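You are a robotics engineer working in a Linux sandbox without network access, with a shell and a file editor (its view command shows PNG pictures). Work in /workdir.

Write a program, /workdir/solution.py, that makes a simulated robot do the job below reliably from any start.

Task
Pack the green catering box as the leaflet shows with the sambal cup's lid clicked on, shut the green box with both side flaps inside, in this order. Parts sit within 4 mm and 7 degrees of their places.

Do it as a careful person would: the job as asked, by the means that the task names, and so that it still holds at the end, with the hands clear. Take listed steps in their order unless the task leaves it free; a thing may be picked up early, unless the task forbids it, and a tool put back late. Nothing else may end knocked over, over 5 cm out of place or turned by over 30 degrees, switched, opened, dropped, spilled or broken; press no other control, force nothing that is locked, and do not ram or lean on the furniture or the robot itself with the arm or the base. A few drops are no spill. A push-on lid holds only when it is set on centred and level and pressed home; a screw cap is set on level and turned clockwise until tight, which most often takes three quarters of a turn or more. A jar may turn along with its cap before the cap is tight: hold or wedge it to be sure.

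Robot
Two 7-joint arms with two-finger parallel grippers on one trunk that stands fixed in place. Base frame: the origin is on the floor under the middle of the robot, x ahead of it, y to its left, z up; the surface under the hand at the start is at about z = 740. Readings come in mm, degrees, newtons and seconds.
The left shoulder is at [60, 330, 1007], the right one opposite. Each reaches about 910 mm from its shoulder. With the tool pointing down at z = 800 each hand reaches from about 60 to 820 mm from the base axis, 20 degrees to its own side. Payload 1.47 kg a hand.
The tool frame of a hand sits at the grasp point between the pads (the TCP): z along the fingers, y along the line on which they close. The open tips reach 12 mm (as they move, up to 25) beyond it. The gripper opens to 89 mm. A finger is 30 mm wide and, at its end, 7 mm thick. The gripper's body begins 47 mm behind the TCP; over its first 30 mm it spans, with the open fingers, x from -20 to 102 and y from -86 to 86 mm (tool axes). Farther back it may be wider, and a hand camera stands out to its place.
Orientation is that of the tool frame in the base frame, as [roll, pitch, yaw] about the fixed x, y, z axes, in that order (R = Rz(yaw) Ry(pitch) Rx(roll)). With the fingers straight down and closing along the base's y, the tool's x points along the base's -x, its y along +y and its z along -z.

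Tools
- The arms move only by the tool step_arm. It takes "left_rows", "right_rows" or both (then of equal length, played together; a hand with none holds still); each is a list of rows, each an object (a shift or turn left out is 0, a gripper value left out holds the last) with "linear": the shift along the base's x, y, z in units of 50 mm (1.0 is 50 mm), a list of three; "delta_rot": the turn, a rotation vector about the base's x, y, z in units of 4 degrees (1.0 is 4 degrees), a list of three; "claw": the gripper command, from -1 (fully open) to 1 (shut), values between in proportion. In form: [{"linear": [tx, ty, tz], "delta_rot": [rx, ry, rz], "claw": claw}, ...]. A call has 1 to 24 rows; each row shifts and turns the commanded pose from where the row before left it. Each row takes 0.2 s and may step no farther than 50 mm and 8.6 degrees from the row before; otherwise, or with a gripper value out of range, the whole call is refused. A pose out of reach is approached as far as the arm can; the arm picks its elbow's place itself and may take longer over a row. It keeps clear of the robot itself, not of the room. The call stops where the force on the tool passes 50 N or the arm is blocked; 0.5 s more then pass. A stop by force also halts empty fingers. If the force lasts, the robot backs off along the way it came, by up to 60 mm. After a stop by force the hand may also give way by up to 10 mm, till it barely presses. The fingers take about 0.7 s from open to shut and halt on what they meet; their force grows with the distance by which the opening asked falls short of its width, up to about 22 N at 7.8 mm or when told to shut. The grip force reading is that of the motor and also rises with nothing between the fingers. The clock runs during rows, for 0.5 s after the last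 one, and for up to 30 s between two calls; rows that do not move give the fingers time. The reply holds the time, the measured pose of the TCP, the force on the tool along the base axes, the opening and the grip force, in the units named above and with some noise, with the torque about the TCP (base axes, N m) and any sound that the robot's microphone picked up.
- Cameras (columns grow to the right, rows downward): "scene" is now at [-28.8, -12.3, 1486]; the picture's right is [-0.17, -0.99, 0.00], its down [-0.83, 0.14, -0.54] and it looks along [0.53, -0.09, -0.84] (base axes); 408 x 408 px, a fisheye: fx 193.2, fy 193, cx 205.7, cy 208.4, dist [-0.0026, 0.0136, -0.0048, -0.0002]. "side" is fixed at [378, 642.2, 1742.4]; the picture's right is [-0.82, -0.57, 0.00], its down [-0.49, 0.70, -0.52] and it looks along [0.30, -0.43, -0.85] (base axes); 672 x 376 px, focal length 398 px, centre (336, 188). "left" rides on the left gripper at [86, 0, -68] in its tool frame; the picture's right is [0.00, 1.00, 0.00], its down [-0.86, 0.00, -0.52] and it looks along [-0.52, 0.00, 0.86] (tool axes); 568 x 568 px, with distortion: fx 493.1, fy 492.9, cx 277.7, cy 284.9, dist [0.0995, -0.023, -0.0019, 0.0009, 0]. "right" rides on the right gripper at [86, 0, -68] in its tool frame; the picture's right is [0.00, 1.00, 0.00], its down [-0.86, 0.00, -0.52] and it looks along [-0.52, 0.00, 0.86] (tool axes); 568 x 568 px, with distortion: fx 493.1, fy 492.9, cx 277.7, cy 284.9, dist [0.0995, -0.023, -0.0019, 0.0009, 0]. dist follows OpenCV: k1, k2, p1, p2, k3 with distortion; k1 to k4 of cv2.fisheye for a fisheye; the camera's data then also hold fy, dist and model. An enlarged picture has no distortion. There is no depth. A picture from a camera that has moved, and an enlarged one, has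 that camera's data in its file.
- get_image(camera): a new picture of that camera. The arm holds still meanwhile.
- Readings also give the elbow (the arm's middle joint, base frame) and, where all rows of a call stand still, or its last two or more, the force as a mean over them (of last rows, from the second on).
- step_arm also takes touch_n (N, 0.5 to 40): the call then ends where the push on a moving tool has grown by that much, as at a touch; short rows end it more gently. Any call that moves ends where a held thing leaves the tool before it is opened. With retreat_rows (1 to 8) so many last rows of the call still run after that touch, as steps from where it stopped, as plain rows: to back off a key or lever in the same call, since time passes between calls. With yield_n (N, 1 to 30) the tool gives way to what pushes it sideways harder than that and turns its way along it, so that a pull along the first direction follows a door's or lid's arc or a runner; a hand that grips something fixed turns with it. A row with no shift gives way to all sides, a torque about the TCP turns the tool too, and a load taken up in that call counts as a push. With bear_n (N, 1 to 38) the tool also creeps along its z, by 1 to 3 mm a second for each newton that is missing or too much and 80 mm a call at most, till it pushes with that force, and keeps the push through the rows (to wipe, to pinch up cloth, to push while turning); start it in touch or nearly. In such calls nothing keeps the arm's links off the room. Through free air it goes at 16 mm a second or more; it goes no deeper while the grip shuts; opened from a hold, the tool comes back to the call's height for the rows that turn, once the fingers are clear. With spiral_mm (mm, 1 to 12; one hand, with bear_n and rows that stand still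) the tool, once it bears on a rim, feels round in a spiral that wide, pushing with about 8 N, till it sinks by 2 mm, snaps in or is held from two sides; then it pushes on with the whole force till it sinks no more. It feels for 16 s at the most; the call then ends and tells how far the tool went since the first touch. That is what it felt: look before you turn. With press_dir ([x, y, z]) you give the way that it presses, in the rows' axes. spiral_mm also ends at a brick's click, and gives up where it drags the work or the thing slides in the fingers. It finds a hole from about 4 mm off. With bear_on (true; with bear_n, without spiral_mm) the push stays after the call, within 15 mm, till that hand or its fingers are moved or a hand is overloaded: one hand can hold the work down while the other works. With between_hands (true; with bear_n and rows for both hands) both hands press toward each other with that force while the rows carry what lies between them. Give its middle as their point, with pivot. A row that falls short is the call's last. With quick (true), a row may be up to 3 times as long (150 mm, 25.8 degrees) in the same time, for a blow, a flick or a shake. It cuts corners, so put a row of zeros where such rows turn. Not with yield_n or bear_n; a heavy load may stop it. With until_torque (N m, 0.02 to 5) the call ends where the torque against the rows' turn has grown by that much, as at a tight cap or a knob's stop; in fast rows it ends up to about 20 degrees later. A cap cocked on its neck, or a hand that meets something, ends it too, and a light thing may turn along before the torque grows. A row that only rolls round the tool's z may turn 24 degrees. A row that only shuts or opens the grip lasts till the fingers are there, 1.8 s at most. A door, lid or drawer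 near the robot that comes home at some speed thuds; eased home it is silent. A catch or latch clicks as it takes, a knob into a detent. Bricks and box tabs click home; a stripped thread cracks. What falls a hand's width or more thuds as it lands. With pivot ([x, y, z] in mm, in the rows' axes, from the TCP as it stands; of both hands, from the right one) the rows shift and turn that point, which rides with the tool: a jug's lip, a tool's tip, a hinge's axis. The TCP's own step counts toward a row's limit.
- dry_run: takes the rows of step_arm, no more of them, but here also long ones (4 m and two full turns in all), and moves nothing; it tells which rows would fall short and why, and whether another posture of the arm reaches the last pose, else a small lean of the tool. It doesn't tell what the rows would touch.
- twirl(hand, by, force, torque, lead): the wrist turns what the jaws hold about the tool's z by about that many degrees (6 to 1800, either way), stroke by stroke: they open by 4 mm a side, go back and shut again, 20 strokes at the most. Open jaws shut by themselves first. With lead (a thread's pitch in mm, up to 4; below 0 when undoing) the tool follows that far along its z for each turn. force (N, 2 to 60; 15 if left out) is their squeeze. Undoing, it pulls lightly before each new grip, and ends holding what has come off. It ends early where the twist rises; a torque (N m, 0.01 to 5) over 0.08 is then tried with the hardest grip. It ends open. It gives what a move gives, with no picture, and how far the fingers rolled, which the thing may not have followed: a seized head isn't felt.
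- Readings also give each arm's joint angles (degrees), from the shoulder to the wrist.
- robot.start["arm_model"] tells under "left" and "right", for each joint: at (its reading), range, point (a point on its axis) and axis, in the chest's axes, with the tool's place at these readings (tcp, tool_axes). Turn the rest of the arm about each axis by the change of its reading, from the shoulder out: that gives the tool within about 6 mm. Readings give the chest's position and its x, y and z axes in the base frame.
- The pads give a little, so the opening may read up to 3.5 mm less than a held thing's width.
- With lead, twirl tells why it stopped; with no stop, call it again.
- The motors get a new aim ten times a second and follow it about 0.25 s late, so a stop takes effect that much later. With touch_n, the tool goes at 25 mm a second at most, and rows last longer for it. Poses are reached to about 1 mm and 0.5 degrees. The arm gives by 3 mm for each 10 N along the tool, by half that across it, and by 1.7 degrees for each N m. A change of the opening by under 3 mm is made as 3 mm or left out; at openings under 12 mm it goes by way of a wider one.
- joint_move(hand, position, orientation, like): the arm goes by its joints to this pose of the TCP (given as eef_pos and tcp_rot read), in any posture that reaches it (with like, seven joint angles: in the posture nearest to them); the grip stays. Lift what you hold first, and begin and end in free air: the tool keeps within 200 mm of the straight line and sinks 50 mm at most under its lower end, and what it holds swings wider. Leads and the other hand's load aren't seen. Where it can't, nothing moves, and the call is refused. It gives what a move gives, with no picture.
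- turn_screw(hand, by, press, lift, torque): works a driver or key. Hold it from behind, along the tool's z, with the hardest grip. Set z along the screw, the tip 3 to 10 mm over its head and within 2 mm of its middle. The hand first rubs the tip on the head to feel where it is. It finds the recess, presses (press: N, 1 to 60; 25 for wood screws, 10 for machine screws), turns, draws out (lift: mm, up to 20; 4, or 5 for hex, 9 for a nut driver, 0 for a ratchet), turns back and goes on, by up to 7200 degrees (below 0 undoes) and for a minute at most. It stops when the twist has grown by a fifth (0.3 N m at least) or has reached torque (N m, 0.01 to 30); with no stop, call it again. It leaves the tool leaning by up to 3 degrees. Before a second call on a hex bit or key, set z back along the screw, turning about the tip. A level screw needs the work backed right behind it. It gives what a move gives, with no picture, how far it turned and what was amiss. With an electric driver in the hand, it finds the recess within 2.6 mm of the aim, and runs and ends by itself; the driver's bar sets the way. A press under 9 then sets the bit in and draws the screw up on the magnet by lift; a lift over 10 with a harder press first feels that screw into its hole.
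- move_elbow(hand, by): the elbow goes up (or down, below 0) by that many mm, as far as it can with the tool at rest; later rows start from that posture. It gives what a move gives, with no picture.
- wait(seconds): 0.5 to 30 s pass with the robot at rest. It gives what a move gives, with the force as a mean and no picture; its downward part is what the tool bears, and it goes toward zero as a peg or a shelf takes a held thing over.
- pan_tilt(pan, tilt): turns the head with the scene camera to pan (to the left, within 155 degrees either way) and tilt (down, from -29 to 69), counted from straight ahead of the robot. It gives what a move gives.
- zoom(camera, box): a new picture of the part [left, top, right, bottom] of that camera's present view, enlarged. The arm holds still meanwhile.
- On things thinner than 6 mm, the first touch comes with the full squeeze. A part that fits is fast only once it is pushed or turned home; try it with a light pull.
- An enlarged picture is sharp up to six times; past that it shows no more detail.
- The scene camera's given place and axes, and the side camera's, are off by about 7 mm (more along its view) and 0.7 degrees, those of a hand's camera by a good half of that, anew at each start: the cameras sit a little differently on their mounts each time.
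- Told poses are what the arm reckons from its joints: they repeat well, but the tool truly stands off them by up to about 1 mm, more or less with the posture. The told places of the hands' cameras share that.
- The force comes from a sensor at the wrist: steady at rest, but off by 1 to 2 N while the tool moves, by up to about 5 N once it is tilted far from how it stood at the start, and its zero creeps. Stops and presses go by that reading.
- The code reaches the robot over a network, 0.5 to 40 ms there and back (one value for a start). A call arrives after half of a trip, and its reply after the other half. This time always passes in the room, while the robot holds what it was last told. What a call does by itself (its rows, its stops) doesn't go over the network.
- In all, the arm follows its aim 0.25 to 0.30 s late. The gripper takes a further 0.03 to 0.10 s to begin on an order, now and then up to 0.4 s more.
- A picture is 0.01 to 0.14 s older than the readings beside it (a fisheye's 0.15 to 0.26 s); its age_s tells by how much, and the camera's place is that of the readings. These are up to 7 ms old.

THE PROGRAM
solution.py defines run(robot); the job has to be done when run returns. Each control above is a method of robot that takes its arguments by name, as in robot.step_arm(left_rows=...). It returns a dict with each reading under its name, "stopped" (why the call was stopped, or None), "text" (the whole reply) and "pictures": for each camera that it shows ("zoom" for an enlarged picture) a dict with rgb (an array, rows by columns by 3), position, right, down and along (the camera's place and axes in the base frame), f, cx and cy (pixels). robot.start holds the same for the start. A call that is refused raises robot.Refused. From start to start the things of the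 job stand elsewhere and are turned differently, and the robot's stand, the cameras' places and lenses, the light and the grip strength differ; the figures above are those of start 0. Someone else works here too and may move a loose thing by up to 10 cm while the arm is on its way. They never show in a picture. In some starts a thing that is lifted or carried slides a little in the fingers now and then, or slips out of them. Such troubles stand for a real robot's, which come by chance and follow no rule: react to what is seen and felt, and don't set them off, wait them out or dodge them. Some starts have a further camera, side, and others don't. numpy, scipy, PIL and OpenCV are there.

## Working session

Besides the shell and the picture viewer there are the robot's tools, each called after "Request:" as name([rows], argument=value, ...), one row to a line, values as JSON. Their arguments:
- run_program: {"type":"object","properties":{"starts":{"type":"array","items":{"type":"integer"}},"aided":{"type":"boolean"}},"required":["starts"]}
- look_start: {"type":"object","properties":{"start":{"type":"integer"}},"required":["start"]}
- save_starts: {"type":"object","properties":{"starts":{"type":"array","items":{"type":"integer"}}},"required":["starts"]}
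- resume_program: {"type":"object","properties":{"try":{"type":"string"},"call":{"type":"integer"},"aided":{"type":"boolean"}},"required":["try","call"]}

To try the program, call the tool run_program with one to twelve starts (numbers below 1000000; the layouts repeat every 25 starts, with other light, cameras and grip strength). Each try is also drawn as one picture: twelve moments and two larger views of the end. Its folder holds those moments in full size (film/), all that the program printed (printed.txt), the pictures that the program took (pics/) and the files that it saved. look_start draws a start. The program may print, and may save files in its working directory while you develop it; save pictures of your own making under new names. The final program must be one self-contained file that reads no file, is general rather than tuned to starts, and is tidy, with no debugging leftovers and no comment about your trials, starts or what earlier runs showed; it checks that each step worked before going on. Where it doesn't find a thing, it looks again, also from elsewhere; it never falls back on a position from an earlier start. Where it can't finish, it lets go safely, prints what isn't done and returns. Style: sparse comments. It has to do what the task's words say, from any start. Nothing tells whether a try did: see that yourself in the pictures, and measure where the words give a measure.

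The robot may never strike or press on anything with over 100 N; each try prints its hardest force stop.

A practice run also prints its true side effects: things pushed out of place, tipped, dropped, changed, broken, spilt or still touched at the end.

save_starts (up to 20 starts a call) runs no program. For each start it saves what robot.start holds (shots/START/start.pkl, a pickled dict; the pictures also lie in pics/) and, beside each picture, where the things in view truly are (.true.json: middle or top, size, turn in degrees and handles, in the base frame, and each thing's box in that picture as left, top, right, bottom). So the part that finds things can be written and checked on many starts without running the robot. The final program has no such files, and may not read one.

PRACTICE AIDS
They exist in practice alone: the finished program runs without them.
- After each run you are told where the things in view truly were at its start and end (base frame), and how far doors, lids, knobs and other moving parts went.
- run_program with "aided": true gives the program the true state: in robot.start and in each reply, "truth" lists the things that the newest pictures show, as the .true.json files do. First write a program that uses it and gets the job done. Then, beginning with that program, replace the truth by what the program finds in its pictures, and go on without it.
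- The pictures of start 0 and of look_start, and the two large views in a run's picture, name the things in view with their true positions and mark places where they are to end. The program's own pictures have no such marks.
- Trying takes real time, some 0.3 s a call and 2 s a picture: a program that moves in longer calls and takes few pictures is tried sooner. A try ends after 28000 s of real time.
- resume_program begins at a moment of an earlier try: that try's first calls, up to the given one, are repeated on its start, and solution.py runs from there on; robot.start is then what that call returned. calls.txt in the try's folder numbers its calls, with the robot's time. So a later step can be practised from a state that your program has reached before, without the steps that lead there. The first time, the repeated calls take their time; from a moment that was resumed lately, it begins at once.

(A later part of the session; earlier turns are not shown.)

```bash
cd /workdir && cat src/d_sight.py src/e_eyes.py; cat dev/wrap.py; cat dev/lg.sh dev/g.sh
```

```text
# ---------------------------------------------------------------- what the things look like

# Ranges of log(red/green), log(green/blue) and log(green), all counted from the table's grey.
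RED = [(0.5, 2.0), (-0.1, 0.35), (-2.2, 0.3)]
GLARING_RED = [(0.2, 0.5), (-0.08, 0.1), (-0.3, 0.7)]
DARK = [(-0.3, 0.3), (-0.3, 0.3), (-5, -0.75)]
TONES = {'fingers': [DARK], 'liner': [DARK], 'cap': [RED, GLARING_RED], 'cup': [RED, GLARING_RED],
         'box': [[(0.035, 0.17), (0.085, 0.32), (-1.3, 0.7)], [(-0.9, -0.15), (0.05, 0.5), (-2.2, 0.1)]],
         'rice': [[(0.015, 0.07), (0.03, 0.10), (-1.1, 0.65)]],
         'plastic': [[(0.008, 0.035), (0.005, 0.045), (-0.9, 0.9)]],
         'drumstick': [[(0.33, 0.6), (0.42, 1.0), (-1.6, 0.2)]],
         'tofu': [[(0.17, 0.31), (0.6, 1.2), (-1.2, 0.5)]],
         'tempeh': [[(0.27, 0.5), (0.2, 0.58), (-1.9, -0.1)]],
         'cucumber': [[(-0.5, -0.14), (0.3, 0.95), (-1.6, 0.4)]]}
PALE = ('rice', 'plastic')


def corners(xs, ys, zs):
    return np.array(list(itertools.product(xs, ys, zs)), float)


def ring(radius, height, count=40):
    angle = np.linspace(0, 2 * np.pi, count, endpoint=False)
    return np.c_[radius * np.cos(angle), radius * np.sin(angle), np.full(count, height)]


def pillow(half, powers):
    """A superellipsoid."""
    grid = np.stack(np.meshgrid(*[np.linspace(-1, 1, 9)] * 3), -1).reshape(-1, 3)
    rays = grid[np.abs(grid).max(1) == 1]
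    lo, hi = np.zeros(len(rays)), np.ones(len(rays))
    for _ in range(20):
        scale = (lo + hi) / 2
        inside = (np.abs(rays * scale[:, None]) ** np.asarray(powers)).sum(1) < 1
        lo, hi = np.where(inside, scale, lo), np.where(inside, hi, scale)
    return rays * lo[:, None] * half + (0, 0, half[2])


def drumstick(sections):
    rings = [ring(1, 0, 20)[:, [2, 0, 1]] * (0, wide, high) + (x, 0, z) for x, z, wide, high in sections]
    return [np.vstack(rings[a:b + 1]) for a, b in ((0, 5), (5, 6), (6, 7), (7, 8), (8, 11))]


SECTIONS = [(-48.7, 15.3, 2.7, 2.8), (-46, 15.2, 10, 8), (-40, 15, 16, 12), (-31, 14.7, 19.2, 14.4),
            (-20, 14.3, 20.8, 15.9), (-5, 13.8, 17.3, 13.4), (10, 12.5, 11.8, 10.8), (22, 11.1, 8.6, 7.7),
            (32, 9.9, 8.4, 8.3), (40, 9, 11.4, 10.1), (46, 8.2, 9.4, 8.3), (48.2, 7.9, 3, 3)]
BASE = ring(17.5, 0)
FORMS = {'liner': [corners((-87.7, 87.7), (-59.8, 59.8), (0, 25.5))],
         'rice': [pillow((27.1, 37.4, 19.1), (4.1, 4.6, 4.5))],
         'tofu': [pillow((13.1, 27.5, 14.2), (7.1, 7.4, 5.6))],
         'tempeh': [pillow((10.2, 27.7, 16.1), (7.9, 8.8, 7.5))],
         'cucumber': [pillow((27, 12.5, 12.5), (3, 3, 3))],
         'drumstick': drumstick(SECTIONS),
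         'cup': [np.vstack([BASE, ring(20, 30)])],
         'cap': [np.vstack([ring(22.2, 0), ring(22.4, 9), ring(21.4, 10)])]}
SAMBAL = [ring(18.1, 30), ring(18.3, 21)]
HOLLOW = [ring(20.3, 0), ring(20.3, 8.5)]


def laid(name, pose, floor):
    """The pose, raised or lowered until the thing rests on floor."""
    points = np.vstack(FORMS[name])
    return shift(z=floor + points[:, 2].min() - apply(pose, points)[:, 2].min()) @ pose


def box_form(angle, *folds):
    parts = [np.vstack([corners((-RIM[0], RIM[0]), (-RIM[1], RIM[1]), RIM[2:]),
                        corners((-FOOT[0], FOOT[0]), (-FOOT[1], FOOT[1]), (0,))]),
             apply(lid_frame(angle), corners((-LID[0], LID[0]), (-LID[1], 0), (0,)))]
    for side, fold in zip((-1, 1), folds):
        flap = apply(flap_frame(side, angle, fold), [(side * u, -s, 0) for u, s in FLAP])
        parts += [flap[[0, 1, 4, 5]], flap[1:5]]
    return parts


def wall_form(eye):
    """The faces of the liner's dividers, and the inner ones of its sides, that are turned to the eye."""
    faces = []
    for a, b, top in WALLS:
        normal = unit(np.subtract(b, a))[::-1] * (-1, 1)
        ahead = (eye[:2] - a) @ normal
        if (abs(ahead) if (a, b) in DIVIDERS else ahead) > 0.15 * eye[2]:
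            faces.append(np.array([(*(end + np.sign(ahead) * normal), z) for end in (a, b) for z in (4.2, top)]))
    return faces


def pad_form(width):
    y, z = width / 2, tip(width)
    return [part for s in (1, -1) for part in (
        corners((-15, 15), (s * (y + 1.7), s * (y + 8)), (z - 45, z - 0.8)),
        corners((-13.9, 13.9), (s * y, s * (y + 2)), (z - 45, z - 1.4)))]


# ---------------------------------------------------------------- pictures

def camera_pose(picture):
    pose = shift(*picture['position'])
    pose[:3, :3] = np.array([picture['right'], picture['down'], picture['along']]).T
    return pose


def likeness(tone, rgb):
    """How well colours, white balanced, agree with a tone."""
    r, g, b = np.moveaxis(np.log(np.maximum(rgb, 0) + 0.03), -1, 0)
    found = np.stack([r - g, g - b, g], -1)
    best = 0
    for lo, hi in np.transpose(TONES[tone], (0, 2, 1)):
        miss = np.maximum(np.maximum(lo - found, found - hi), 0) / np.minimum(0.2 * (hi - lo), (0.15, 0.15, 0.2))
        best = np.maximum(best, np.exp(-(miss ** 2).sum(-1)))
    return best


def contrast(a, b):
    """The difference between colours, with more weight on hue than on brightness."""
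    return norm((a - b) @ np.array([[0.33, 2, 0], [0.34, -2, 2], [0.33, 0, -2]], np.float32))


class View:
    def __init__(self, arm, picture):
        self.arm, self.width, self.load, self.picture = arm, arm.width, arm.load, picture
        self.near = carried(arm.other.pose, hand_blocks(arm.other.width) + arm.other.burden)
        self.raw = cv2.GaussianBlur(np.asarray(picture['rgb'], np.float32), (0, 0), 0.8)
        self.tool = camera_pose(picture) @ inv(arm.told_mount)

    @property
    def camera(self):
        return self.tool @ self.arm.mount

    def project(self, points, camera=None):
        local = apply(inv(self.camera if camera is None else camera), points)
        x, y = np.moveaxis(np.clip(local[..., :2] / np.maximum(local[..., 2:], 1), -1.2, 1.2), -1, 0)
        p = self.picture
        k1, k2, p1, p2, k3 = p.get('dist', np.zeros(5))
        r = x * x + y * y
        gain = 1 + r * (k1 + r * (k2 + r * k3))
        return np.stack([p['cx'] + p['f'] * (x * gain + 2 * p1 * x * y + p2 * (r + 2 * x * x)),
                         p['cy'] + p.get('fy', p['f']) * (y * gain + 2 * p2 * x * y + p1 * (r + 2 * y * y))], -1)

    def framed(self, pixels, border=4):
        return ((pixels > border) & (pixels < np.array(self.raw.shape[1::-1]) - 1 - border)).all(-1)

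    def colour(self, pixels):
        flat = pixels.reshape(len(pixels), -1, 2).astype(np.float32)
        found = cv2.remap(self.raw, flat, None, cv2.INTER_LINEAR, borderMode=cv2.BORDER_REPLICATE)
        return found.reshape(*pixels.shape[:-1], 3) / self.arm.grey

    def fingers(self):
        return [(middle, half + 1.5) for middle, half in carried(self.tool, finger_blocks(self.width))]

    def outline(self, parts, spacing, camera=None, common=False):
        """Spots round convex parts, or round what they have in common: each between two points, with its normal."""
        local = apply(inv(self.camera if camera is None else camera), np.vstack(parts))
        flat = self.picture['f'] * local[:, :2] / np.maximum(local[:, 2:], 15)
        spots, fences = [], []
        for first, part in zip(np.cumsum([0] + [len(p) for p in parts]), parts):
            a = first + cv2.convexHull(flat[first:first + len(part)].astype(np.float32), returnPoints=False).ravel()
            b = np.roll(a, -1)
            length = norm(flat[b] - flat[a]) + 1e-9
            normal = unit(flat[b] - flat[a])[:, ::-1] * (1, -1)
            along = np.arange(spacing / 2, length.sum(), spacing)
            edge = np.searchsorted(np.cumsum(length), along)
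            share = 1 - (np.cumsum(length)[edge] - along) / length[edge]
            edge_on = cv2.contourArea(flat[a].astype(np.float32)) < length.sum()
            spots.append(np.c_[a[edge], b[edge], share, normal[edge]][:0 if edge_on else None])
            fences.append((normal, (normal * flat[a]).sum(1)))
        spots = np.vstack(spots)
        a, b, share, normal = spots[:, 0].astype(int), spots[:, 1].astype(int), spots[:, 2:3], spots[:, 3:]
        probe = flat[a] + share * (flat[b] - flat[a]) + (-0.5 if common else 1.5) * normal
        outside = np.array([(probe @ n.T > offset).any(1) for n, offset in fences])
        free = ~outside.any(0) if common else outside.all(0)
        depth = np.maximum(local[:, 2:], 15)
        share = share * depth[a] / (share * depth[a] + (1 - share) * depth[b])
        return a[free], b[free], share[free], normal[free]

    def edges(self, tone, pixels, normals, reach):
        """At each pixel along the normals: how sure it is that the thing ends there, and where exactly."""
        steps = np.arange(-reach - 5, reach + 5.5)
        line = pixels[:, None] + steps[:, None] * normals[:, None]
        aside = 1.2 * normals[:, None, ::-1] * (1, -1)
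        rgb = sum(self.colour(line + k * aside) for k in (-1, 0, 1)) / 3
        if tone == 'walls':  # darker than the level faces above and below them
            light = np.log(rgb.mean(-1) + 0.05)
            slope, faint = np.maximum(light[:, 2:] - light[:, :-2], 0), 0.08
            fitting = likeness('liner', rgb[:, 2:-8]) * likeness('liner', rgb[:, 7:-3] / 2)
        else:
            slope, like = contrast(rgb[:, 2:], rgb[:, :-2]), likeness(tone, rgb)
            faint, fitting = 0.012 + 0.03 * rgb[:, 5:-5, 1], like[:, 2:-8] * (1 - 0.75 * like[:, 8:-2] * (tone not in PALE))
        here, before, after = slope[:, 4:-4], slope[:, 3:-5], slope[:, 5:-3]
        sharp = np.maximum(here - (slope[:, :-8] + slope[:, 8:]) / 2, here / 5) * ((here >= before) & (here > after))
        sure = sharp / (sharp + faint) * (0.12 + fitting)
        return sure, steps[5:-5] + np.clip((after - before) / (4 * here - 2 * before - 2 * after + 1e-9), -1, 1)


def best_guess(slope, profiles, pull, reach):
    """Of many trial steps, the one that brings most of the outline onto edges."""
    blurred = cv2.GaussianBlur(np.pad(profiles, ((0, 0), (4, 4))), (0, 1), reach / 10 + 0.5)
    spread = np.linalg.cholesky(np.linalg.inv(slope.T @ slope / len(slope) / (0.45 * reach) ** 2 + pull))
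    dice, step = np.random.default_rng(0), np.zeros(len(pull))
    for scale in (1, 0.35):
        trials = np.vstack([step, step + scale * dice.normal(size=(600, len(step))) @ spread.T])
        column = np.clip(np.rint(trials @ slope.T) + reach + 4, 0, 2 * reach + 8).astype(int)
        step = trials[blurred[np.arange(len(slope)), column].sum(1).argmax()]
    return step


def adjust(terms, start, spread, reaches):
    """Finds the values for which outlines lie on the pictures' edges.

    Each term is (view, tone, covering blocks, model), where model(values) gives the camera's pose and the parts.
    Returns the values, how well the outlines agree with the edges (0 to 1), and the most that a view shows of one."""
    values, pull = np.array(start, float), np.diag(1 / np.square(spread))
    for reach in reaches:
        found, shown = [], 0.0
        for view, tone, cover, model in terms:
            camera, parts = model(values)
            if not parts:
                continue
            a, b, share, normals = view.outline(parts, 5, camera, common=tone == 'cup')

            def spots(form):
                points = np.vstack(form)
                return points[a] + share * (points[b] - points[a])

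            pixels = view.project(spots(parts), camera)
            seen = view.framed(pixels) & ~hidden(cover, spots(parts), camera[:3, 3])
            if seen.any():
                shown = max(shown, seen.mean())
                a, b, share, normals, pixels = a[seen], b[seen], share[seen], normals[seen], pixels[seen]
                varied = [model(values + 0.02 * step) for step in np.eye(len(values))]
                slope = np.array([((view.project(spots(p), c) - pixels) * normals).sum(1) / 0.02 for c, p in varied])
                found.append((slope.T, *view.edges(tone, pixels, normals, reach)))
        if not found:
            return values, 0.0, 0.0
        slope, profiles, places = (np.vstack(part) for part in zip(*found))
        step = best_guess(slope, profiles, pull, reach) if reach > 5 else np.zeros(len(values))
        width = max(3, 0.4 * reach)
        best = (profiles * np.exp(-0.7 * ((places - (slope @ step)[:, None]) / width) ** 2)).argmax(1)
        miss, sure = places[np.arange(len(best)), best], profiles[np.arange(len(best)), best]
        for scale in np.geomspace(width, width / 3, 5):
            weight = 2.7 * sure / (1 + ((miss - slope @ step) / scale) ** 2) ** 2 / width ** 2
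            step = np.linalg.solve((slope.T * weight) @ slope + pull, slope.T @ (weight * miss) - pull @ (values - start))
        values += step
    agreement = np.minimum(sure / 0.5, 1) * np.exp(-((miss - slope @ step) / 2.5) ** 2)
    return values, agreement.sum() / max(len(miss), 25), shown


def nudged(pose, values):
    """A pose shifted along and turned about its own axes."""
    return pose @ shift(*values[:3]) @ spin(values[3:6])


# ---------------------------------------------------------------- finding the things

CELL = 3.0
GRID = np.stack(np.meshgrid(np.arange(255, 920, CELL), np.arange(-590, 600, CELL), indexing='ij'), -1)


def form(name, pose, hinges):
    return [apply(pose, part) for part in (box_form(*hinges) if name == 'box' else SAMBAL if name == 'cup' else FORMS[name])]


def plan_view(views, height, cover):
    """What each view shows of a level plane: the cells that it sees, and their colours."""
    points = np.c_[GRID.reshape(-1, 2), np.full(GRID.size // 2, height)]
    layers = []
    for view in views:
        pixels = view.project(points)
        cells = np.nonzero(view.framed(pixels))[0]
        cells = cells[~hidden(view.fingers() + cover, points[cells], view.camera[:3, 3])]
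        if len(cells):
            layers.append((cells, view.colour(np.resize(pixels[cells], (len(cells) // 500 + 1, 500, 2))).reshape(-1, 3)[:len(cells)]))
    return layers


def candidates(name, half, layers, allowed, contents=()):
    """Where a thing's colours fill its footprint but not the ground round it: (score, x, y, yaw)."""
    like, seen, light = np.zeros((3, *GRID.shape[:2]), np.float32)
    for cells, colours in layers:
        like.flat[cells] += np.max([likeness(tone, colours) for tone in (name, *contents)], 0)
        light.flat[cells] = np.minimum(colours[:, 1], np.where(seen.flat[cells], light.flat[cells], np.inf))
        seen.flat[cells] += 1
    like, seen = like / np.maximum(seen, 1), np.minimum(seen, 1)
    if name in PALE:  # the steel dishes have this hue too, but are not light from every side
        around = cv2.GaussianBlur(light, (0, 0), 30 / CELL) / (cv2.GaussianBlur(seen, (0, 0), 30 / CELL) + 1e-6)
        like *= np.clip((light / (around + 1e-6) - 1) / 0.12, 0, 1)
    span = CELL * np.arange(-(norm(half) + 25) // CELL, (norm(half) + 25) // CELL + 2)
    patch = np.stack(np.meshgrid(span, span, indexing='ij'), -1)

    def mean(mask):
< truncated lines 292-408 >
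... > 20
            for angle in angles if folded else angles[:3] * (hinge == 0):
                if abs(angle - best.hinges[hinge]) > 5 and (best.agreement < 0.85 or hinge):
                    hinges = np.where(np.arange(3) == hinge, angle, best.hinges)
                    best = max(best, self.fit('box', views, guess, hinges=hinges), key=lambda fit: fit.agreement)
        return best

    def search(self, name, views, rests=(np.eye(4),), floor=TABLE, allowed=True):
        """Where the views show a thing, lying in one of these ways; the plainest first."""
        fits, big = [NO_FIT], name in ('box', 'liner')
        for rest in rests:
            size = np.abs(rest[:3, :3]).round() @ SIZE[name]
            tone = 'plastic' if name == 'cup' and tilt_of(rest) > 40 else name
            layers = plan_view(views, floor + (55 if name == 'box' else min(20, size[2])), self.scene.blocks(name, *ORDER))
            for score, x, y, yaw in candidates(tone, size[:2] / 2, layers, allowed, self.scene.contents() * (name == 'box')):
                for turn in (0, 180) if big or name == 'drumstick' or tone != name else (-12, 12) if name == 'rice' else (0,):
                    guess = shift(x, y, floor) @ rz(yaw + turn) @ shift(*-middle(name, rest)[:2]) @ rest
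                    guess = guess if big else laid(name, guess, floor + 4 * (name in FOODS))
                    fit = self.fit(name, views, guess, ANY_LEVEL if name in self.scene.at and not big else UPRIGHT,
                                   (40, 25, 12, 5, 3) if name == 'box' else (16, 8, 4, 3))
                    plain = min(1, score / (0.45 if big or name in self.scene.fallen else 0.7)) * min(1, fit.shown / 0.6)
                    fits.append(fit._replace(agreement=fit.agreement * plain))
        return sorted(fits, key=lambda fit: -fit.agreement)

    def judge(self, name, views, pose):
        """How well a pose suits the views, each of which may be off by a little."""
        fits = [self.fit(name, [view], pose, (2, 2, 2, 0.01, 0.01, 0.5), (5, 3, 3)) for view in views]
        return sum(fit.agreement * fit.shown for fit in fits) / max(sum(fit.shown for fit in fits), 1.2)

    def locate(self, name, views, point):
        """How a thing near point lies, be it on its side or propped up on something."""
        rests, near = [np.eye(4)] + LYING.get(name, []) * (name != 'cap'), norm(GRID - point[:2]) < 45
        found = [fit for rest in rests for floor in (TABLE, TABLE + 22)
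                 for fit in self.search(name, views, [rest], floor, near)[:2] if fit.pose is not None]
        fits, floors = [NO_FIT], self.scene.floors(name, point)
        for fit in found:
            for resting in (laid(name, fit.pose, floor) for floor in floors):
                if fit.pose[2, 3] < resting[2, 3] + 9:
                    pose = self.fit(name, views, resting).pose
                    fits.append(fit._replace(pose=pose, agreement=self.judge(name, views, pose) + 0.02 * (tilt_of(pose) < 1)))
            spread = np.array(ANY_WAY) * (1, 1, 1, name != 'cucumber' or 1e-3, 1, 1)
            pose = self.fit(name, views, fit.pose, spread, (16, 10, 5, 3, 3), rz(yaw_of(fit.pose))).pose
            aloft = pose[2, 3] - laid(name, pose, max(floors))[2, 3]
            if aloft > 4 or aloft > -8 and norm(turn_between(fit.pose, pose)[:2]) > 10:
                fits.append(fit._replace(pose=pose, agreement=self.judge(name, views, pose) - 0.07))
        return max(fits, key=lambda fit: fit.agreement)

    def hollow_up(self, views, pose):
        """How plainly the views show the inside of the cap, were it to lie upside down."""
        found = []
        for view in views:
            rings = [apply(self.fit('cap', [view], pose, NEARBY).pose @ shift(z=10) @ ry(180), part) for part in HOLLOW]
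            a, b, share, normals = view.outline(rings, 3, common=True)
            spots = np.vstack(rings)[a] + share * (np.vstack(rings)[b] - np.vstack(rings)[a])
            deep = (a >= len(rings[0])) & ~hidden(self.cover('cap', view), spots, view.camera[:3, 3])
            if deep.sum() > 10:
                found.append(np.median(view.edges('cap', view.project(spots[deep]), normals[deep], 2)[0].max(1)))
        return found


# ================= dev only
import pickle, time as _time, traceback
np.set_printoptions(precision=1, suppress=True, linewidth=200)
SHORT={'green catering box':'box','divided liner':'liner','paper rice parcel':'rice','fried drumstick':'drumstick','sambal cup':'cup','sambal cup lid':'cap','fried tofu':'tofu','fried tempeh':'tempeh','baby cucumber':'cucumber'}
BEGAN=_time.time(); WALL=[2100]
TRACE=open('trace.txt','w'); TR={}; HELD=set(); LOG=open('log.txt','w'); SHOTS=[]; J=[None]; NC=[0]; CTX=[]
def log(*a): print(f"[{NC[0]} {J[0].rig.state['time']:.0f}]",*a,file=LOG,flush=True)
def tpose(n):
    t=TR[n]; return shift(*t['centre'][:2],t['centre'][2]-t['size'][2]/2)@rz(t['yaw'])
def terr(n,P):
    if n not in TR or P is None: return ''
    T=tpose(n); per=360 if n in('box','liner','drumstick') else 180
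    d=apply(P,(0,0,TR[n]['size'][2]/2))-TR[n]['centre']; d=d@level(P)[:3,:3]
    return f"err {d} "+('' if n in ROUND else f"{(yaw_of(P)-yaw_of(T)+per/2)%per-per/2:.1f}")
KNOWN={'stopped','text','time','chest position','chest axes','head pan, tilt','truth','arm_model','pictures'}|{h+'_'+k for h in('left','right') for k in('eef_pos','tcp_rot','contact_force','mean force','ft_torque','grip_width','finger_force','joint angles','elbow')}|{'taken'}|{h+" joints allow a turn about the tool's z of" for h in('left','right')}; SAID=set()
def joints(): return ' '.join(a.name[0]+str(a.read('joint angles').round().astype(int).tolist()).replace(' ','') for a in J[0].arms)
_call=Rig.call
def call(self,tool,**k):
    if _time.time()-BEGAN>WALL[0]: raise RuntimeError('wall time is up')
    t0=self.state['time']; r=_call(self,tool,**k); NC[0]+=1
    if tool!='get_image':
        hs=[a for a in self.arms if a.name+'_rows' in k or k.get('hand')==a.name]
        print(NC[0],'/'.join(CTX[-2:]),tool[:5],max([len(k.get(a.name+'_rows',[])) for a in self.arms]),f"{r['time']-t0:.1f}s",*[f"{a.name[0]} {a.pose[:3,3].round(1)} {a.read('joint angles').round().astype(int).tolist()} w{a.width} g{a.read('finger_force')} F{a.force}" for a in hs],file=TRACE,flush=True)
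    for t in r.get('truth') or []:
        n=SHORT.get(t['name'],t['name']); o=TR.get(n)
        if o and n in SIZE and n not in HELD and not any(a.load and a.load.name==n for a in self.arms) and norm(np.subtract(t['centre'],o['centre']))>8: log('  MOVED',n,o['centre'],'->',t['centre'],t['yaw'],t['tilt'],'/'.join(CTX))
        if n in HELD and not any(a.load and a.load.name==n for a in self.arms): HELD.discard(n)
        TR[n]=t
    HELD.update(a.load.name for a in self.arms if a.load)
    if r.get('stopped'): log('STOP',tool,r['stopped'][:200],joints())
    extra=set(r)-KNOWN
    lines=[l for l in r['text'].split('\n') if l and l.split(':')[0] not in KNOWN and not l.startswith('stopped')]
    for l in lines:
        key=''.join(c for c in l if not c.isdigit())[:40]
        if key not in SAID or 'sound' in l or 'hear' in l: SAID.add(key); log('TEXT',tool,l[:260])
    return r
Rig.call=call
_snap=Eyes.snap
def snap(self,arm):
    v=_snap(self,arm); v.index=len(SHOTS)
    pic=dict(v.picture); pic['rgb']=cv2.imencode('.png',np.asarray(pic['rgb']))[1]
    SHOTS.append(dict(hand=arm.name,pic=pic,width=arm.width,truth=dict(TR),at=dict(self.scene.at),load=arm.load and tuple(arm.load[:2]),near=v.near,hinges=self.scene.hinges.copy(),ctx=list(CTX),call=NC[0],mount=arm.mount,grey=arm.grey,packed=self.scene.contents()))
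    if arm.load and arm.load.name in TR: log('  held',v.index,terr(arm.load.name,v.tool@arm.load.pose),'tilt',TR[arm.load.name].get('tilt'),arm.width,arm.read('finger_force'),'J3',arm.read('joint angles')[2])
    return v
Eyes.snap=snap
_fit=Eyes.fit
def fit(self,name,views,guess,*a,**k):
    f=_fit(self,name,views,guess,*a,**k)
    if not CTX or CTX[-1] not in('search','locate','hollow_up'): log('  fit',name,[v.index for v in views],f'{f.agreement:.2f} moved {apart(f.pose,guess):.1f}',terr(name,f.pose),f.hinges if name=='box' else '')
    return f
Eyes.fit=fit
def traced(cls,fn,after=None,quiet=False):
    f=getattr(cls,fn)
    def g(self,*a,**k):
        CTX.append(fn); t=_time.process_time()
        if not quiet: log(fn,*[x if isinstance(x,str) else x.name for x in a if isinstance(x,(str,Arm))])
        try: r=f(self,*a,**k)
        except Trouble as e: log('TROUBLE in',fn,e); raise
        finally: CTX.pop()
        if after: after(self,r,*a)
        return r
    setattr(cls,fn,g)
traced(Eyes,'search',lambda s,r,n,v,*a:log('  search',n,len(v),f'{r[0][0]:.2f}',terr(n,r[0].pose)) if 'locate' not in CTX else 0,True)
traced(Eyes,'calibrate',lambda s,r,*a:log('  mounts',*[np.r_[(inv(m.told_mount)@m.mount)[:3,3],10*turn_between(m.told_mount,m.mount)] for m in s.rig.arms],terr('box',s.scene.at.get('box'))))
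def desc(G): return f"{round(bearing(G[:3,1])+90)%360}/{np.degrees(np.arcsin(G[2,0])):.0f}"
traced(Job,'take',lambda s,r,n,w:log('  took',w.arm.name,desc(w.grasp),f'cost {w.cost:.0f} width {w.arm.width} force {w.arm.read("finger_force")}'))
traced(Eyes,'locate',lambda s,r,n,v,p:log('  LOCATE',n,[w.index for w in v],f'{r.agreement:.2f}',r.pose is not None and f"tilt {tilt_of(r.pose):.0f} true {TR.get(n,{}).get('tilt')} err {middle(n,r.pose)-TR.get(n,{}).get('centre',0)} in {s.scene.after(n,r.pose).inside(n)}"),True)
traced(Eyes,'hollow_up',lambda s,r,*a:log('  HOLLOW',np.array(r)*100,TR.get('cap',{}).get('tilt')),True)
_plan=rescue_plan
def rescue_plan(arms,scene,name,detour=True):
    t=_time.process_time(); r=_plan(arms,scene,name,detour)
    if detour:
        pickle.dump(dict(scene=vars(scene),start=START,wall=arms[0].rig.wall,name=name),open(f'rescue_{NC[0]}.pkl','wb'))
        log('  RESCUE',name,f'{_time.process_time()-t:.0f}s',r and f"{r[0].arm.name} cost {r[0].cost:.0f} pick {desc(scene.at[name]@r[0].grasp)} place {desc(r[1]@r[0].grasp)} tilt {tilt_of(r[1]):.0f} at {r[1][:3,3]} w {r[0].grip.width:.0f}/{r[0].grip.approach:.0f} out {r[0].out}")
    return r
for fn in ('survey','rescue','unload','bring','put','hunt','set_aside','set_box','shut','inspect','nudge','slide','click','press_cap','look_round_box','unfork','recover','tuck_in','press_lid'): traced(Job,fn)
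def result(n):
    if n not in TR or 'box' not in TR: return '?'
    B=tpose('box'); want=Scene(); want.at['box']=B; want.at['liner']=want.target('liner'); want.at['cup']=want.target('cup'); W=want.target(n); per=360 if n in('liner','drumstick') else 180
    return f"{n[:4]}{apply(inv(W),TR[n]['centre'])-(0,0,TR[n]['size'][2]/2)}"+('' if n in ROUND else f"{(TR[n]['yaw']-yaw_of(B)+per/2)%per-per/2:.0f}")
def packed(s,r,n):
    log('  ALL',*[result(m) for m in s.scene.contents()])
    log('  RESULT',result(n),'believed',s.scene.error(n),joints()); pickle.dump(dict(wall=s.rig.wall,at=s.scene.at,trodden=s.scene.trodden,hinges=s.scene.hinges,clicked=s.scene.clicked,dishes=s.scene.dishes,mounts=[(a.mount,a.told_mount,a.grey) for a in s.arms],start=START),open(f'state_{NC[0]}.pkl','wb'))
traced(Job,'pack',packed)
_grip=Arm.grip
def peek(arm,tag):
    n=arm.load.name; J[0].eyes.snap(arm)
    if n in TR and n!='box': log('  '+tag,result(n),'tilt',TR[n]['tilt'],'box',TR['box']['centre'],TR['box']['yaw'],result('liner'),'lid',TR.get('box lid',{}).get('now'),'hand',arm.name[0],desc(inv(arm.load.pose)))
def grip(self,w):
    let=self.load and TR and CTX and CTX[-1]=='put'
    if let: peek(self,'BEFORE')
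    r=_grip(self,w)
    if let: J[0].rig.call('wait',seconds=0.5); peek(self,'AFTER')
    if w<55 and w!=GRIP['box'].approach and w not in(18,44,40) and CTX and CTX[-1] in ('take','tuck_in','press_lid'): log('  grip',w,self.width,self.read('finger_force'))
    return r
Arm.grip=grip
_creep=Job.creep
def creep(self,arm,depth,idle,done,*a):
    z=arm.pose[:3,3]; n=NC[0]; r=_creep(self,arm,depth,idle,done,*a); log('  creep',depth,r,NC[0]-n,arm.pose[:3,3]-z,arm.force-idle,self.rig.heard[-30:]); return r
Job.creep=creep
_check=Job.check_load
def check_load(self,arm,view=None):
    if not arm.load: return
    n=arm.load.name; P=arm.pose@arm.load.pose; O=arm.load.origin
    try: return _check(self,arm,view)
    except Trouble:
        J[0].rig.call('wait',seconds=1); J[0].rig.call('get_image',camera='scene'); J[0].eyes.snap(arm); t=TR.get(n,{})
        log('  SLIP',n,CTX,'from',O[:3,3],'at',P[:3,3],'lies',t.get('centre'),t.get('yaw'),'tilt',t.get('tilt'),t.get('foot_top_z'),'box',self.scene.at.get('box',np.eye(4))[:2,3]); raise
Job.check_load=check_load
_swing=Arm.swing
def swing(self,pose,like):
    q=self.read('joint angles'); r=_swing(self,pose,like)
    if np.abs(self.read('joint angles')-like).max()>25: log('  POSTURE',self.name,q.round(),'like',like.round(),'got',self.read('joint angles').round(),pose[:3,3].round())
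    return r
Arm.swing=swing
_travel=Job.travel
def travel(self,arm,*goals,**k):
    try: return _travel(self,arm,*goals,**k)
    except Trouble as e:
        if 'no free way' in str(e):
            log('  NOWAY',arm.name,arm.pose[:3,3],joints(),goals[0][:3,3],len(goals)); pickle.dump(dict(scene=vars(self.scene),state={k:v for k,v in self.rig.state.items() if k!='pictures'},arm=arm.name,goals=goals,wall=self.rig.wall,load=arm.load and tuple(arm.load[:4])+(None,)),open(f'noway_{NC[0]}.pkl','wb'))
        raise
Job.travel=travel
_init=Job.__init__
def init(self,robot): _init(self,robot); J[0]=self
Job.__init__=init
_run=run
def run(robot):
    global START
    START={k:v for k,v in robot.start.items() if k!='pictures'}; START['pictures']={h:robot.start['pictures'][h] for h in ('left','right') if h in robot.start.get('pictures',{})}
    t=_time.process_time()
    try: _run(robot)
    except Exception: log(traceback.format_exc()); print(traceback.format_exc()[-300:])
    pickle.dump(dict(shots=SHOTS,start=START),open('shots.pkl','wb'))
    print(f"t={J[0].rig.state['time']:.0f} cpu={_time.process_time()-t:.0f}",*([result(n) for n in ORDER] if TR else []))
#!/bin/bash
# lg.sh run start pattern before after : the log round the first match
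grep -m${M:-1} -E -B${4:-6} -A${5:-6} "$3" /workdir/runs/$1_start$2/log.txt | sed -E "s/\.0([], ])/\1/g; s/\. / /g; s/\.\]/]/g; s/  +/ /g; s/\[ /[/g; s/^\[([0-9]+) [0-9]+\]/\1/; s/the force on the tool changed.*tool got/TOUCH/; s/; the commanded pose is now the measured one//" | grep -vE "^[0-9]+ (unload|recover|TROUBLE in pack)" | cut -c1-${W:-150}
#!/bin/bash
# short digest of a run's logs
for d in /workdir/runs/$1_start${2:-*}; do echo "== ${d##*_start} $(( ($(stat -c %Y $d/log.txt)-$(stat -c %Y $d/solution.py))/60 ))min"
grep -E "LOCATE|HOLLOW|RESCUE|SLIP|NOWAY|TROUBLE in (pack|shut|set_box|recover)|MOVED|POSTURE|Error" $d/log.txt | grep -v "slipped out" | sed -E "s/\['pack', //; s/ from \[[^]]*\]//; s/ \[7[0-9.]*, [0-9.]*\] box.*//; s/ out \[.*//; s/\.0([], ])/\1/g; s/  +/ /g; s/^\[([0-9]+) [0-9]+\]/\1/" | cut -c1-130 | head -${N:-24}; done
```

```bash
cd /workdir && sed -n 36,158p src/e_eyes.py
```

```text
        like *= np.clip((light / (around + 1e-6) - 1) / 0.12, 0, 1)
    span = CELL * np.arange(-(norm(half) + 25) // CELL, (norm(half) + 25) // CELL + 2)
    patch = np.stack(np.meshgrid(span, span, indexing='ij'), -1)

    def mean(mask):
        mask = (mask / mask.sum()).astype(np.float32)
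        return cv2.filter2D(like, -1, mask, borderType=0) / np.maximum(cv2.filter2D(seen, -1, mask, borderType=0), 0.5)

    yaws = [0] if name in ROUND else np.arange(0, 180, 10)
    scores = []
    for yaw in yaws:
        beyond = norm(patch) - half[0] if name in ROUND else (np.abs(patch @ rz(yaw)[:2, :2]) - half).max(-1)
        scores.append(mean(beyond < -3) - mean((beyond > 5) & (beyond < 20)))
    best, turn = np.max(scores, 0) * allowed, np.argmax(scores, 0)
    found = []
    while len(found) < 4 and best.max() > 0.1:
        cell = np.unravel_index(best.argmax(), best.shape)
        found.append((best[cell], *GRID[cell], yaws[turn[cell]]))
        best[norm(GRID - GRID[cell]) < max(25, 0.6 * half.min())] = 0
    return found


# How far a fit may stray from its guess, along and about three axes.
UPRIGHT = (30, 30, 0.01, 0.01, 0.01, 20)
ANY_LEVEL = (30, 30, 2, 0.01, 0.01, 20)
NEARBY = (3, 3, 0.01, 0.01, 0.01, 1)
ANY_WAY = (10, 10, 10, 18, 18, 12)
BETWEEN_PADS = (6, 0.5, 3, 0.3, 5, 0.5)
ALONG_PADS = (3, 0.5, 0.01, 0.01, 0.01, 0.01)

Fit = collections.namedtuple('Fit', 'agreement shown pose hinges')
NO_FIT = Fit(0.0, 0.0, None, None)


class Eyes:
    def __init__(self, rig, scene):
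        self.rig, self.scene = rig, scene

    def snap(self, arm):
        return View(arm, self.rig.call('get_image', camera=arm.name)['pictures'][arm.name])

    def cover(self, name, view):
        load = carried(view.tool @ view.load.pose, view.load.shape) if view.load and view.load.name != name else []
        return view.fingers() + view.near + load + self.scene.blocks(name)

    def balance(self, views):
        for arm in self.rig.arms:
            pixels = np.concatenate([v.raw[:350:4, ::4].reshape(-1, 3) for v in views if v.arm is arm]) + 1
            arm.grey = (np.median(pixels / pixels[:, 1:2], 0) * np.median(pixels[:, 1])).astype(np.float32)

    def calibrate(self, views, sightings):
        """Finds how the cameras sit on the hands, from the fingers and from things seen from several sides."""
        def camera(view, values):
            return nudged(view.tool @ view.arm.told_mount, values[3 - 3 * view.arm.side:])

        def pads(view):
            return lambda values: (camera(view, values), [apply(view.tool, part) for part in pad_form(view.width)])

        def placed(name, values):
            x, y, yaw = values[13 + 3 * list(sightings).index(name):][:3]
            return self.scene.at[name] @ shift(x, y) @ rz(yaw)

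        def thing(view, name):
            return lambda values: (camera(view, values), form(name, placed(name, values), self.scene.hinges + (values[12], 0, 0)))

        terms = [(view, 'fingers', carried(view.tool, finger_blocks(view.width)[1::5]), pads(view)) for view in views]
        terms += [(view, name, self.cover(name, view), thing(view, name)) for name in sightings
                  for view in sightings[name] if view.framed(view.project(self.scene.at[name][:3, 3]), -60)]
        start = np.zeros(13 + 3 * len(sightings))
        for arm in self.rig.arms:
            offset = inv(arm.told_mount) @ arm.mount
            start[3 - 3 * arm.side:][:6] = *offset[:3, 3], *turn_between(np.eye(4), offset)
        if sightings:
            values = adjust(terms, start, [4, 4, 6, 0.7, 0.7, 0.7] * 2 + [3] + [4, 4, 2] * len(sightings), (10, 5, 3, 3))[0]
        else:
            values = adjust(terms, start, [3, 3, 5, 0.3, 0.3, 0.3] * 2 + [1], (45, 30, 15, 6, 3, 3))[0]
        for arm in self.rig.arms:
            arm.mount = nudged(arm.told_mount, values[3 - 3 * arm.side:])
        self.scene.at.update({name: placed(name, values) for name in sightings})

    def terms(self, name, view, guess, hinges, motion):
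        """The outlines that a view should show of a thing, when motion(values) has moved it from guess."""
        def model(parts):
            return lambda values: (view.camera, [apply(motion(values) @ guess, part) for part in parts])

        def box(values):
            return view.camera, form('box', motion(values) @ guess, hinges + values[6:])

        cover = self.cover(name, view)
        if not view.framed(view.project(guess[:3, 3]), -250):
            return []
        if name == 'liner':
            boxed = 'box' in self.scene.at and apart(guess, self.scene.at['box']) < 30
            walls = wall_form(apply(inv(guess), view.camera[:3, 3]))
            return [(view, name, cover, model([FORMS[name][0][1::2]] if boxed else FORMS[name])),
                    (view, 'walls', cover + carried(guess, solid(name)[1:]), model(walls))]
        if name == 'cup':
            facing = unit(apply(inv(guess), view.camera[:3, 3]) - (0, 0, 15))[2]
            parts = [(name, SAMBAL, facing > 0.3), ('plastic', FORMS[name], tilt_of(guess) > 40), ('plastic', [BASE], facing < -0.3)]
            return [(view, tone, cover, model(part)) for tone, part, shown in parts if shown]
        return [(view, name, cover, box if name == 'box' else model(FORMS[name]))]

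    def fit(self, name, views, guess, spread=UPRIGHT, reaches=(12, 5, 3, 3), axes=np.eye(4), riders=(), hinges=None):
        """The pose near guess that suits the views best. Riders move along with the thing and count with it."""
        frame, hinges = shift(*(middle(name, guess) - axes[:3, 3])) @ axes, self.scene.hinges if hinges is None else hinges

        def motion(values):
            return nudged(frame, values) @ inv(frame)

        group = {name: guess, **{rider: self.scene.at[rider] for rider in riders}}
        terms = [term for view in views for thing, pose in group.items()
                 for term in self.terms(thing, view, pose, hinges, motion)]
        if name == 'box':
            spread, reaches = [*spread, 6, 5, 5], (24, *reaches)
        values, agreement, shown = adjust(terms, np.zeros(len(spread)), spread, reaches)
        return Fit(agreement, shown, motion(values) @ guess, hinges + values[6:] if name == 'box' else None)

    def fit_box(self, views, guess):
        """As fit, but the lid and the flaps may have turned a long way."""
        best = self.fit('box', views, guess)
        for hinge, angles in enumerate([(LID_AT_REST, 120, 135, HALF_SHUT, 0), (0, SPRUNG, FOLDED), (0, SPRUNG, FOLDED)]):
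            folded = max(self.scene.hinges[1:]) > 20
            for angle in angles if folded else angles[:3] * (hinge == 0):
```

```bash
cd /workdir && grep -nE "^\[[0-9]+ [0-9]+\] (take tofu|  grip|STOP|  took|TROUBLE in take|  LOCATE tofu|  SLIP|  MOVED)" runs/048_start42/log.txt | sed -n '/take tofu/,$p' | cut -c1-170 | head -30; cat runs/048_start42/printed.txt | tail -12 | cut -c1-200
```

```text
251:[463 557] take tofu
255:[476 579]   grip 30 30.0 0.0
256:[477 580] STOP step_arm stopped in row 1 (right hand): the held thing left the tool; the commanded pose is now the measured one l[-6,-18,0,102,13,96,86] r[4,57,-3,61,
257:[477 580]   grip 21.5 21.4 0.0
258:[479 582]   grip 30 29.7 0.0
259:[480 583]   grip 20.2 20.5 1.7
260:[482 585]   grip 30 30.4 0.1
261:[483 587] STOP step_arm stopped in row 1 (right hand): the held thing left the tool; the commanded pose is now the measured one l[-6,-18,0,102,13,96,86] r[4,57,-3,61,
262:[483 587]   grip 18.9 19.5 2.6
263:[486 590] TROUBLE in take the tofu is not between the fingers
270:[500 616]   LOCATE tofu [90, 91, 92, 93] 0.63 tilt 0 true 0 err [-0.2  0.7 -3.5] in False
281:[506 630] take tofu
284:[512 641] TROUBLE in take the tofu is not where it was
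291:[526 664]   LOCATE tofu [101, 102, 103, 104] 0.63 tilt 0 true 0 err [-0.4  0.7 -3.5] in False
302:[532 677] take tofu
306:[546 698]   grip 30 30.0 0.1
307:[547 699]   grip 21.5 22.1 0.4
308:[549 701]   grip 30 30.0 0.1
309:[550 702]   grip 20.2 20.5 0.7
310:[552 704]   grip 30 30.4 0.2
311:[553 706]   grip 18.9 19.1 2.5
312:[556 709] TROUBLE in take the tofu is not between the fingers
319:[570 731]   LOCATE tofu [113, 114, 115, 116] 0.62 tilt 0 true 0 err [-0.9  0.3 -3.5] in False
331:[579 753] take tofu
334:[585 763] TROUBLE in take the tofu is not where it was
341:[600 787]   LOCATE tofu [125, 126, 127, 128] 0.62 tilt 0 true 0 err [-1.   0.2 -3.5] in False
352:[606 800] take tofu
355:[612 812] TROUBLE in take the tofu is not where it was
362:[626 838]   LOCATE tofu [136, 137, 138, 139] 0.61 tilt 0 true 0 err [-1.1  0.1 -3.5] in False
374:[635 861] take tofu
Trying again: the cap does not go over the rim
Trying again: the tofu is not between the fingers
Trying again: the tofu is not where it was
Trying again: the tofu is not between the fingers
Trying again: the tofu is not where it was
Trying again: the tofu is not where it was
Trying again: the tofu is not where it was
Trying again: the tofu is not where it was
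Giving up: the tofu is not where it was. Not done: pack the tofu, pack the tempeh, pack the cucumber, shut the box.
t=978 cpu=132 line[ 1.5 -1.7 -0.5]0 drum[-0.4 -0.5 -0.5]3 rice[-0.5 -0.7 -1.5]1 cup[ 2.2 -0.7 -1.5] cap[ 2.2 -0.7 -0.5] tofu[ 94.9 385.8  -1. ]52 temp[103.  435.5  -0.5]57 cucu[154.9 350.   -1. ]-47
```

```bash
cd /workdir && sed -n 251,265p runs/048_start42/log.txt | cut -c1-200; grep -nE "^(47[0-9]|48[0-6]) " runs/048_start42/trace.txt | cut -c1-170; grep -h -A3 -E "grip (30|2[0-3]\.[0-9]|18.9) " runs/04[0-8]*/log.txt | grep -E "grip (21.5|20.2|18.9|23.7)|took" | sed -E 's/^\[[0-9]+ [0-9]+\] +//' | cut -c1-70 | head -70 | paste -sd'|' | cut -c1-3000
```

```text
[463 557] take tofu
[466 566]   fit tofu [85] 0.98 moved 1.1 err [2.7 0.4 0.5] 0.1 
[469 572]   fit tofu [86] 0.84 moved 1.9 err [ 0.9 -0.3  0.5] 0.4 
[475 577]   fit tofu [87] 0.58 moved 1.0 err [0.9 0.7 0.5] 0.5 
[476 579]   grip 30 30.0 0.0
[477 580] STOP step_arm stopped in row 1 (right hand): the held thing left the tool; the commanded pose is now the measured one l[-6,-18,0,102,13,96,86] r[4,57,-3,61,2,62,149]
[477 580]   grip 21.5 21.4 0.0
[479 582]   grip 30 29.7 0.0
[480 583]   grip 20.2 20.5 1.7
[482 585]   grip 30 30.4 0.1
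[483 587] STOP step_arm stopped in row 1 (right hand): the held thing left the tool; the commanded pose is now the measured one l[-6,-18,0,102,13,96,86] r[4,57,-3,61,2,62,149]
[483 587]   grip 18.9 19.5 2.6
[486 590] TROUBLE in take the tofu is not between the fingers
[486 590] TROUBLE in pack the tofu is not between the fingers
[486 590] recover
383:470 pack/take step_ 1 1.0s r [ 746.2 -295.6  828.3] [4, 53, -2, 60, 2, 67, 149] w43.9 g0.0 F[ 0.2  0.  -0.4]
384:471 pack/take step_ 5 2.4s r [ 747.5 -294.7  783.6] [4, 57, -2, 62, 2, 62, 149] w43.9 g0.0 F[ 0.6 -0.1  0.3]
385:472 pack/take step_ 1 0.7s r [ 746.1 -295.5  783.1] [4, 56, -3, 62, 2, 62, 149] w43.9 g0.0 F[ 0.6  0.1 -0.1]
386:473 pack/take step_ 1 0.8s r [ 746.2 -294.2  783.2] [4, 56, -2, 62, 2, 61, 148] w43.9 g0.1 F[ 0.5 -0.1  0. ]
387:474 pack/take step_ 1 0.8s r [ 747.1 -295.8  783.2] [4, 57, -3, 61, 2, 62, 149] w43.9 g0.1 F[ 0.3 -0.4 -0.1]
388:476 pack/take step_ 1 1.4s r [ 747.2 -295.7  783.5] [4, 57, -3, 61, 2, 62, 149] w30.0 g0.0 F[ 0.3 -0.3  0. ]
389:477 pack/take step_ 1 1.6s r [ 747.3 -295.6  783.6] [4, 57, -3, 61, 2, 62, 149] w21.4 g0.0 F[ 0.2 -0.2  0. ]
390:478 pack/take wait 0 1.0s
391:479 pack/take step_ 1 1.0s r [ 747.4 -295.5  783.7] [4, 57, -3, 61, 2, 62, 149] w29.7 g0.0 F[ 0.2 -0.4  0.1]
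392:480 pack/take step_ 1 1.0s r [ 747.4 -295.5  783.8] [4, 57, -3, 61, 2, 62, 149] w20.5 g1.7 F[ 0.1 -0.2  0.3]
393:481 pack/take wait 0 1.0s
394:482 pack/take step_ 1 1.0s r [ 747.4 -295.5  783.8] [4, 57, -3, 61, 2, 62, 149] w30.4 g0.1 F[ 0.3 -0.4  0. ]
395:483 pack/take step_ 1 1.5s r [ 747.3 -295.5  783.7] [4, 57, -3, 61, 2, 62, 149] w19.5 g2.6 F[0.3 0.  0.1]
396:484 pack/take wait 0 1.0s
397:485 pack/take step_ 1 1.0s r [ 747.4 -295.5  783.7] [4, 57, -3, 61, 2, 62, 149] w44.6 g0.0 F[ 0.3 -0.1  0. ]
398:486 pack/take step_ 4 1.4s r [ 746.5 -295.1  852. ] [5, 52, -3, 58, 2, 70, 149] w44.6 g0.0 F[ 0.1 -0.1 -0.3]
took right 90/12 cost 41 width 22.3 force 2.8|took right 180/12 cost 36 width 23.9 force 3.4|took right 90/12 cost 49 width 23.2 force 1.1|took right 180/12 cost 48 width 24.0 force 3.5|took right 90/0 cost 19 width 23.2 force 0.4|took right 180/0 cost 36 width 24.9 force 5.0|took right 270/26 cost 68 width 22.8 force 2.6|took right 180/26 cost 72 width 24.0 force 4.5|took right 90/0 cost 27 width 23.0 force 1.9|took right 180/12 cost 41 width 24.1 force 4.1|took right 270/12 cost 53 width 23.2 force 2.4|took right 180/12 cost 43 width 23.9 force 4.5|took right 90/0 cost 13 width 22.4 force 3.3|took right 180/0 cost 38 width 23.9 force 6.8|took right 180/0 cost 50 width 24.7 force 8.1|took right 180/0 cost 39 width 25.1 force 10.7|took right 90/0 cost 30 width 23.1 force 0.8|grip 21.5 22.4 2.7|took right 90/0 cost 34 width 22.4 force 2.9|grip 23.7 24.1 1.1|grip 21.5 22.4 3.3|took right 90/0 cost 15 width 22.4 force 3.0|grip 23.7 24.1 1.1|grip 21.5 22.4 2.7|took right 90/0 cost 18 width 22.4 force 2.8|took right 180/12 cost 44 width 24.5 force 4.8|took right 180/-12 cost 52 width 24.5 force 5.2|grip 21.5 22.9 2.5|took right 90/0 cost 17 width 22.9 force 2.4|took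 right 180/-12 cost 54 width 23.9 force 3.9|took right 180/-12 cost 54 width 24.8 force 6.0|grip 21.5 22.7 2.6|took right 90/0 cost 25 width 22.7 force 2.1|grip 23.7 24.0 1.6|grip 21.5 22.7 2.5|took right 90/0 cost 45 width 22.7 force 2.2|took right 180/0 cost 31 width 25.1 force 4.5|took right 180/0 cost 47 width 24.3 force 4.1|grip 21.5 22.8 2.7|grip 20.2 22.0 3.7|took right 270/12 cost 42 width 22.0 force 3.1|took right 180/20 cost 67 width 24.4 force 3.8|took right 180/12 cost 62 width 24.4 force 3.0|grip 21.5 22.0 0.2|grip 20.2 20.4 2.4|took right 90/0 cost 26 width 20.4 force 2.8|grip 23.7 24.0 0.2|grip 21.5 21.6 0.6|grip 20.2 20.4 2.0|grip 18.9 19.6 2.5|took right 90/0 cost 26 width 19.6 force 2.8|took right 180/12 cost 40 width 24.4 force 7.3|grip 21.5 22.4 2.9|took right 90/0 cost 25 width 22.4 force 2.5|took right 180/12 cost 36 width 24.1 force 3.5|grip 21.5 22.4 3.4|took right 90/0 cost 34 width 22.4 force 3.3|took right 180/12 cost 44 width 24.1 force 4.6|grip 21.5 22.4 3.1|took right 90/0 cost 22 width 22.9 force 2.7|took right 180/12 cost 42 width 24.4 force 4.1|grip 21.5 21.1 5.9|took right 90/0 cost 23 width 21.1 force 5.2|took right 180/12 cost 50 width 24.2 force 4.2|grip 21.5 22.8 2.7|took right 270/26 cost 70 width 22.8 force 2.4|took right 180/12 cost 42 width 23.9 force 3.6|grip 21.5 21.4 0.0|grip 20.2 20.5 1.7|grip 18.9 19.5 2.6
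```

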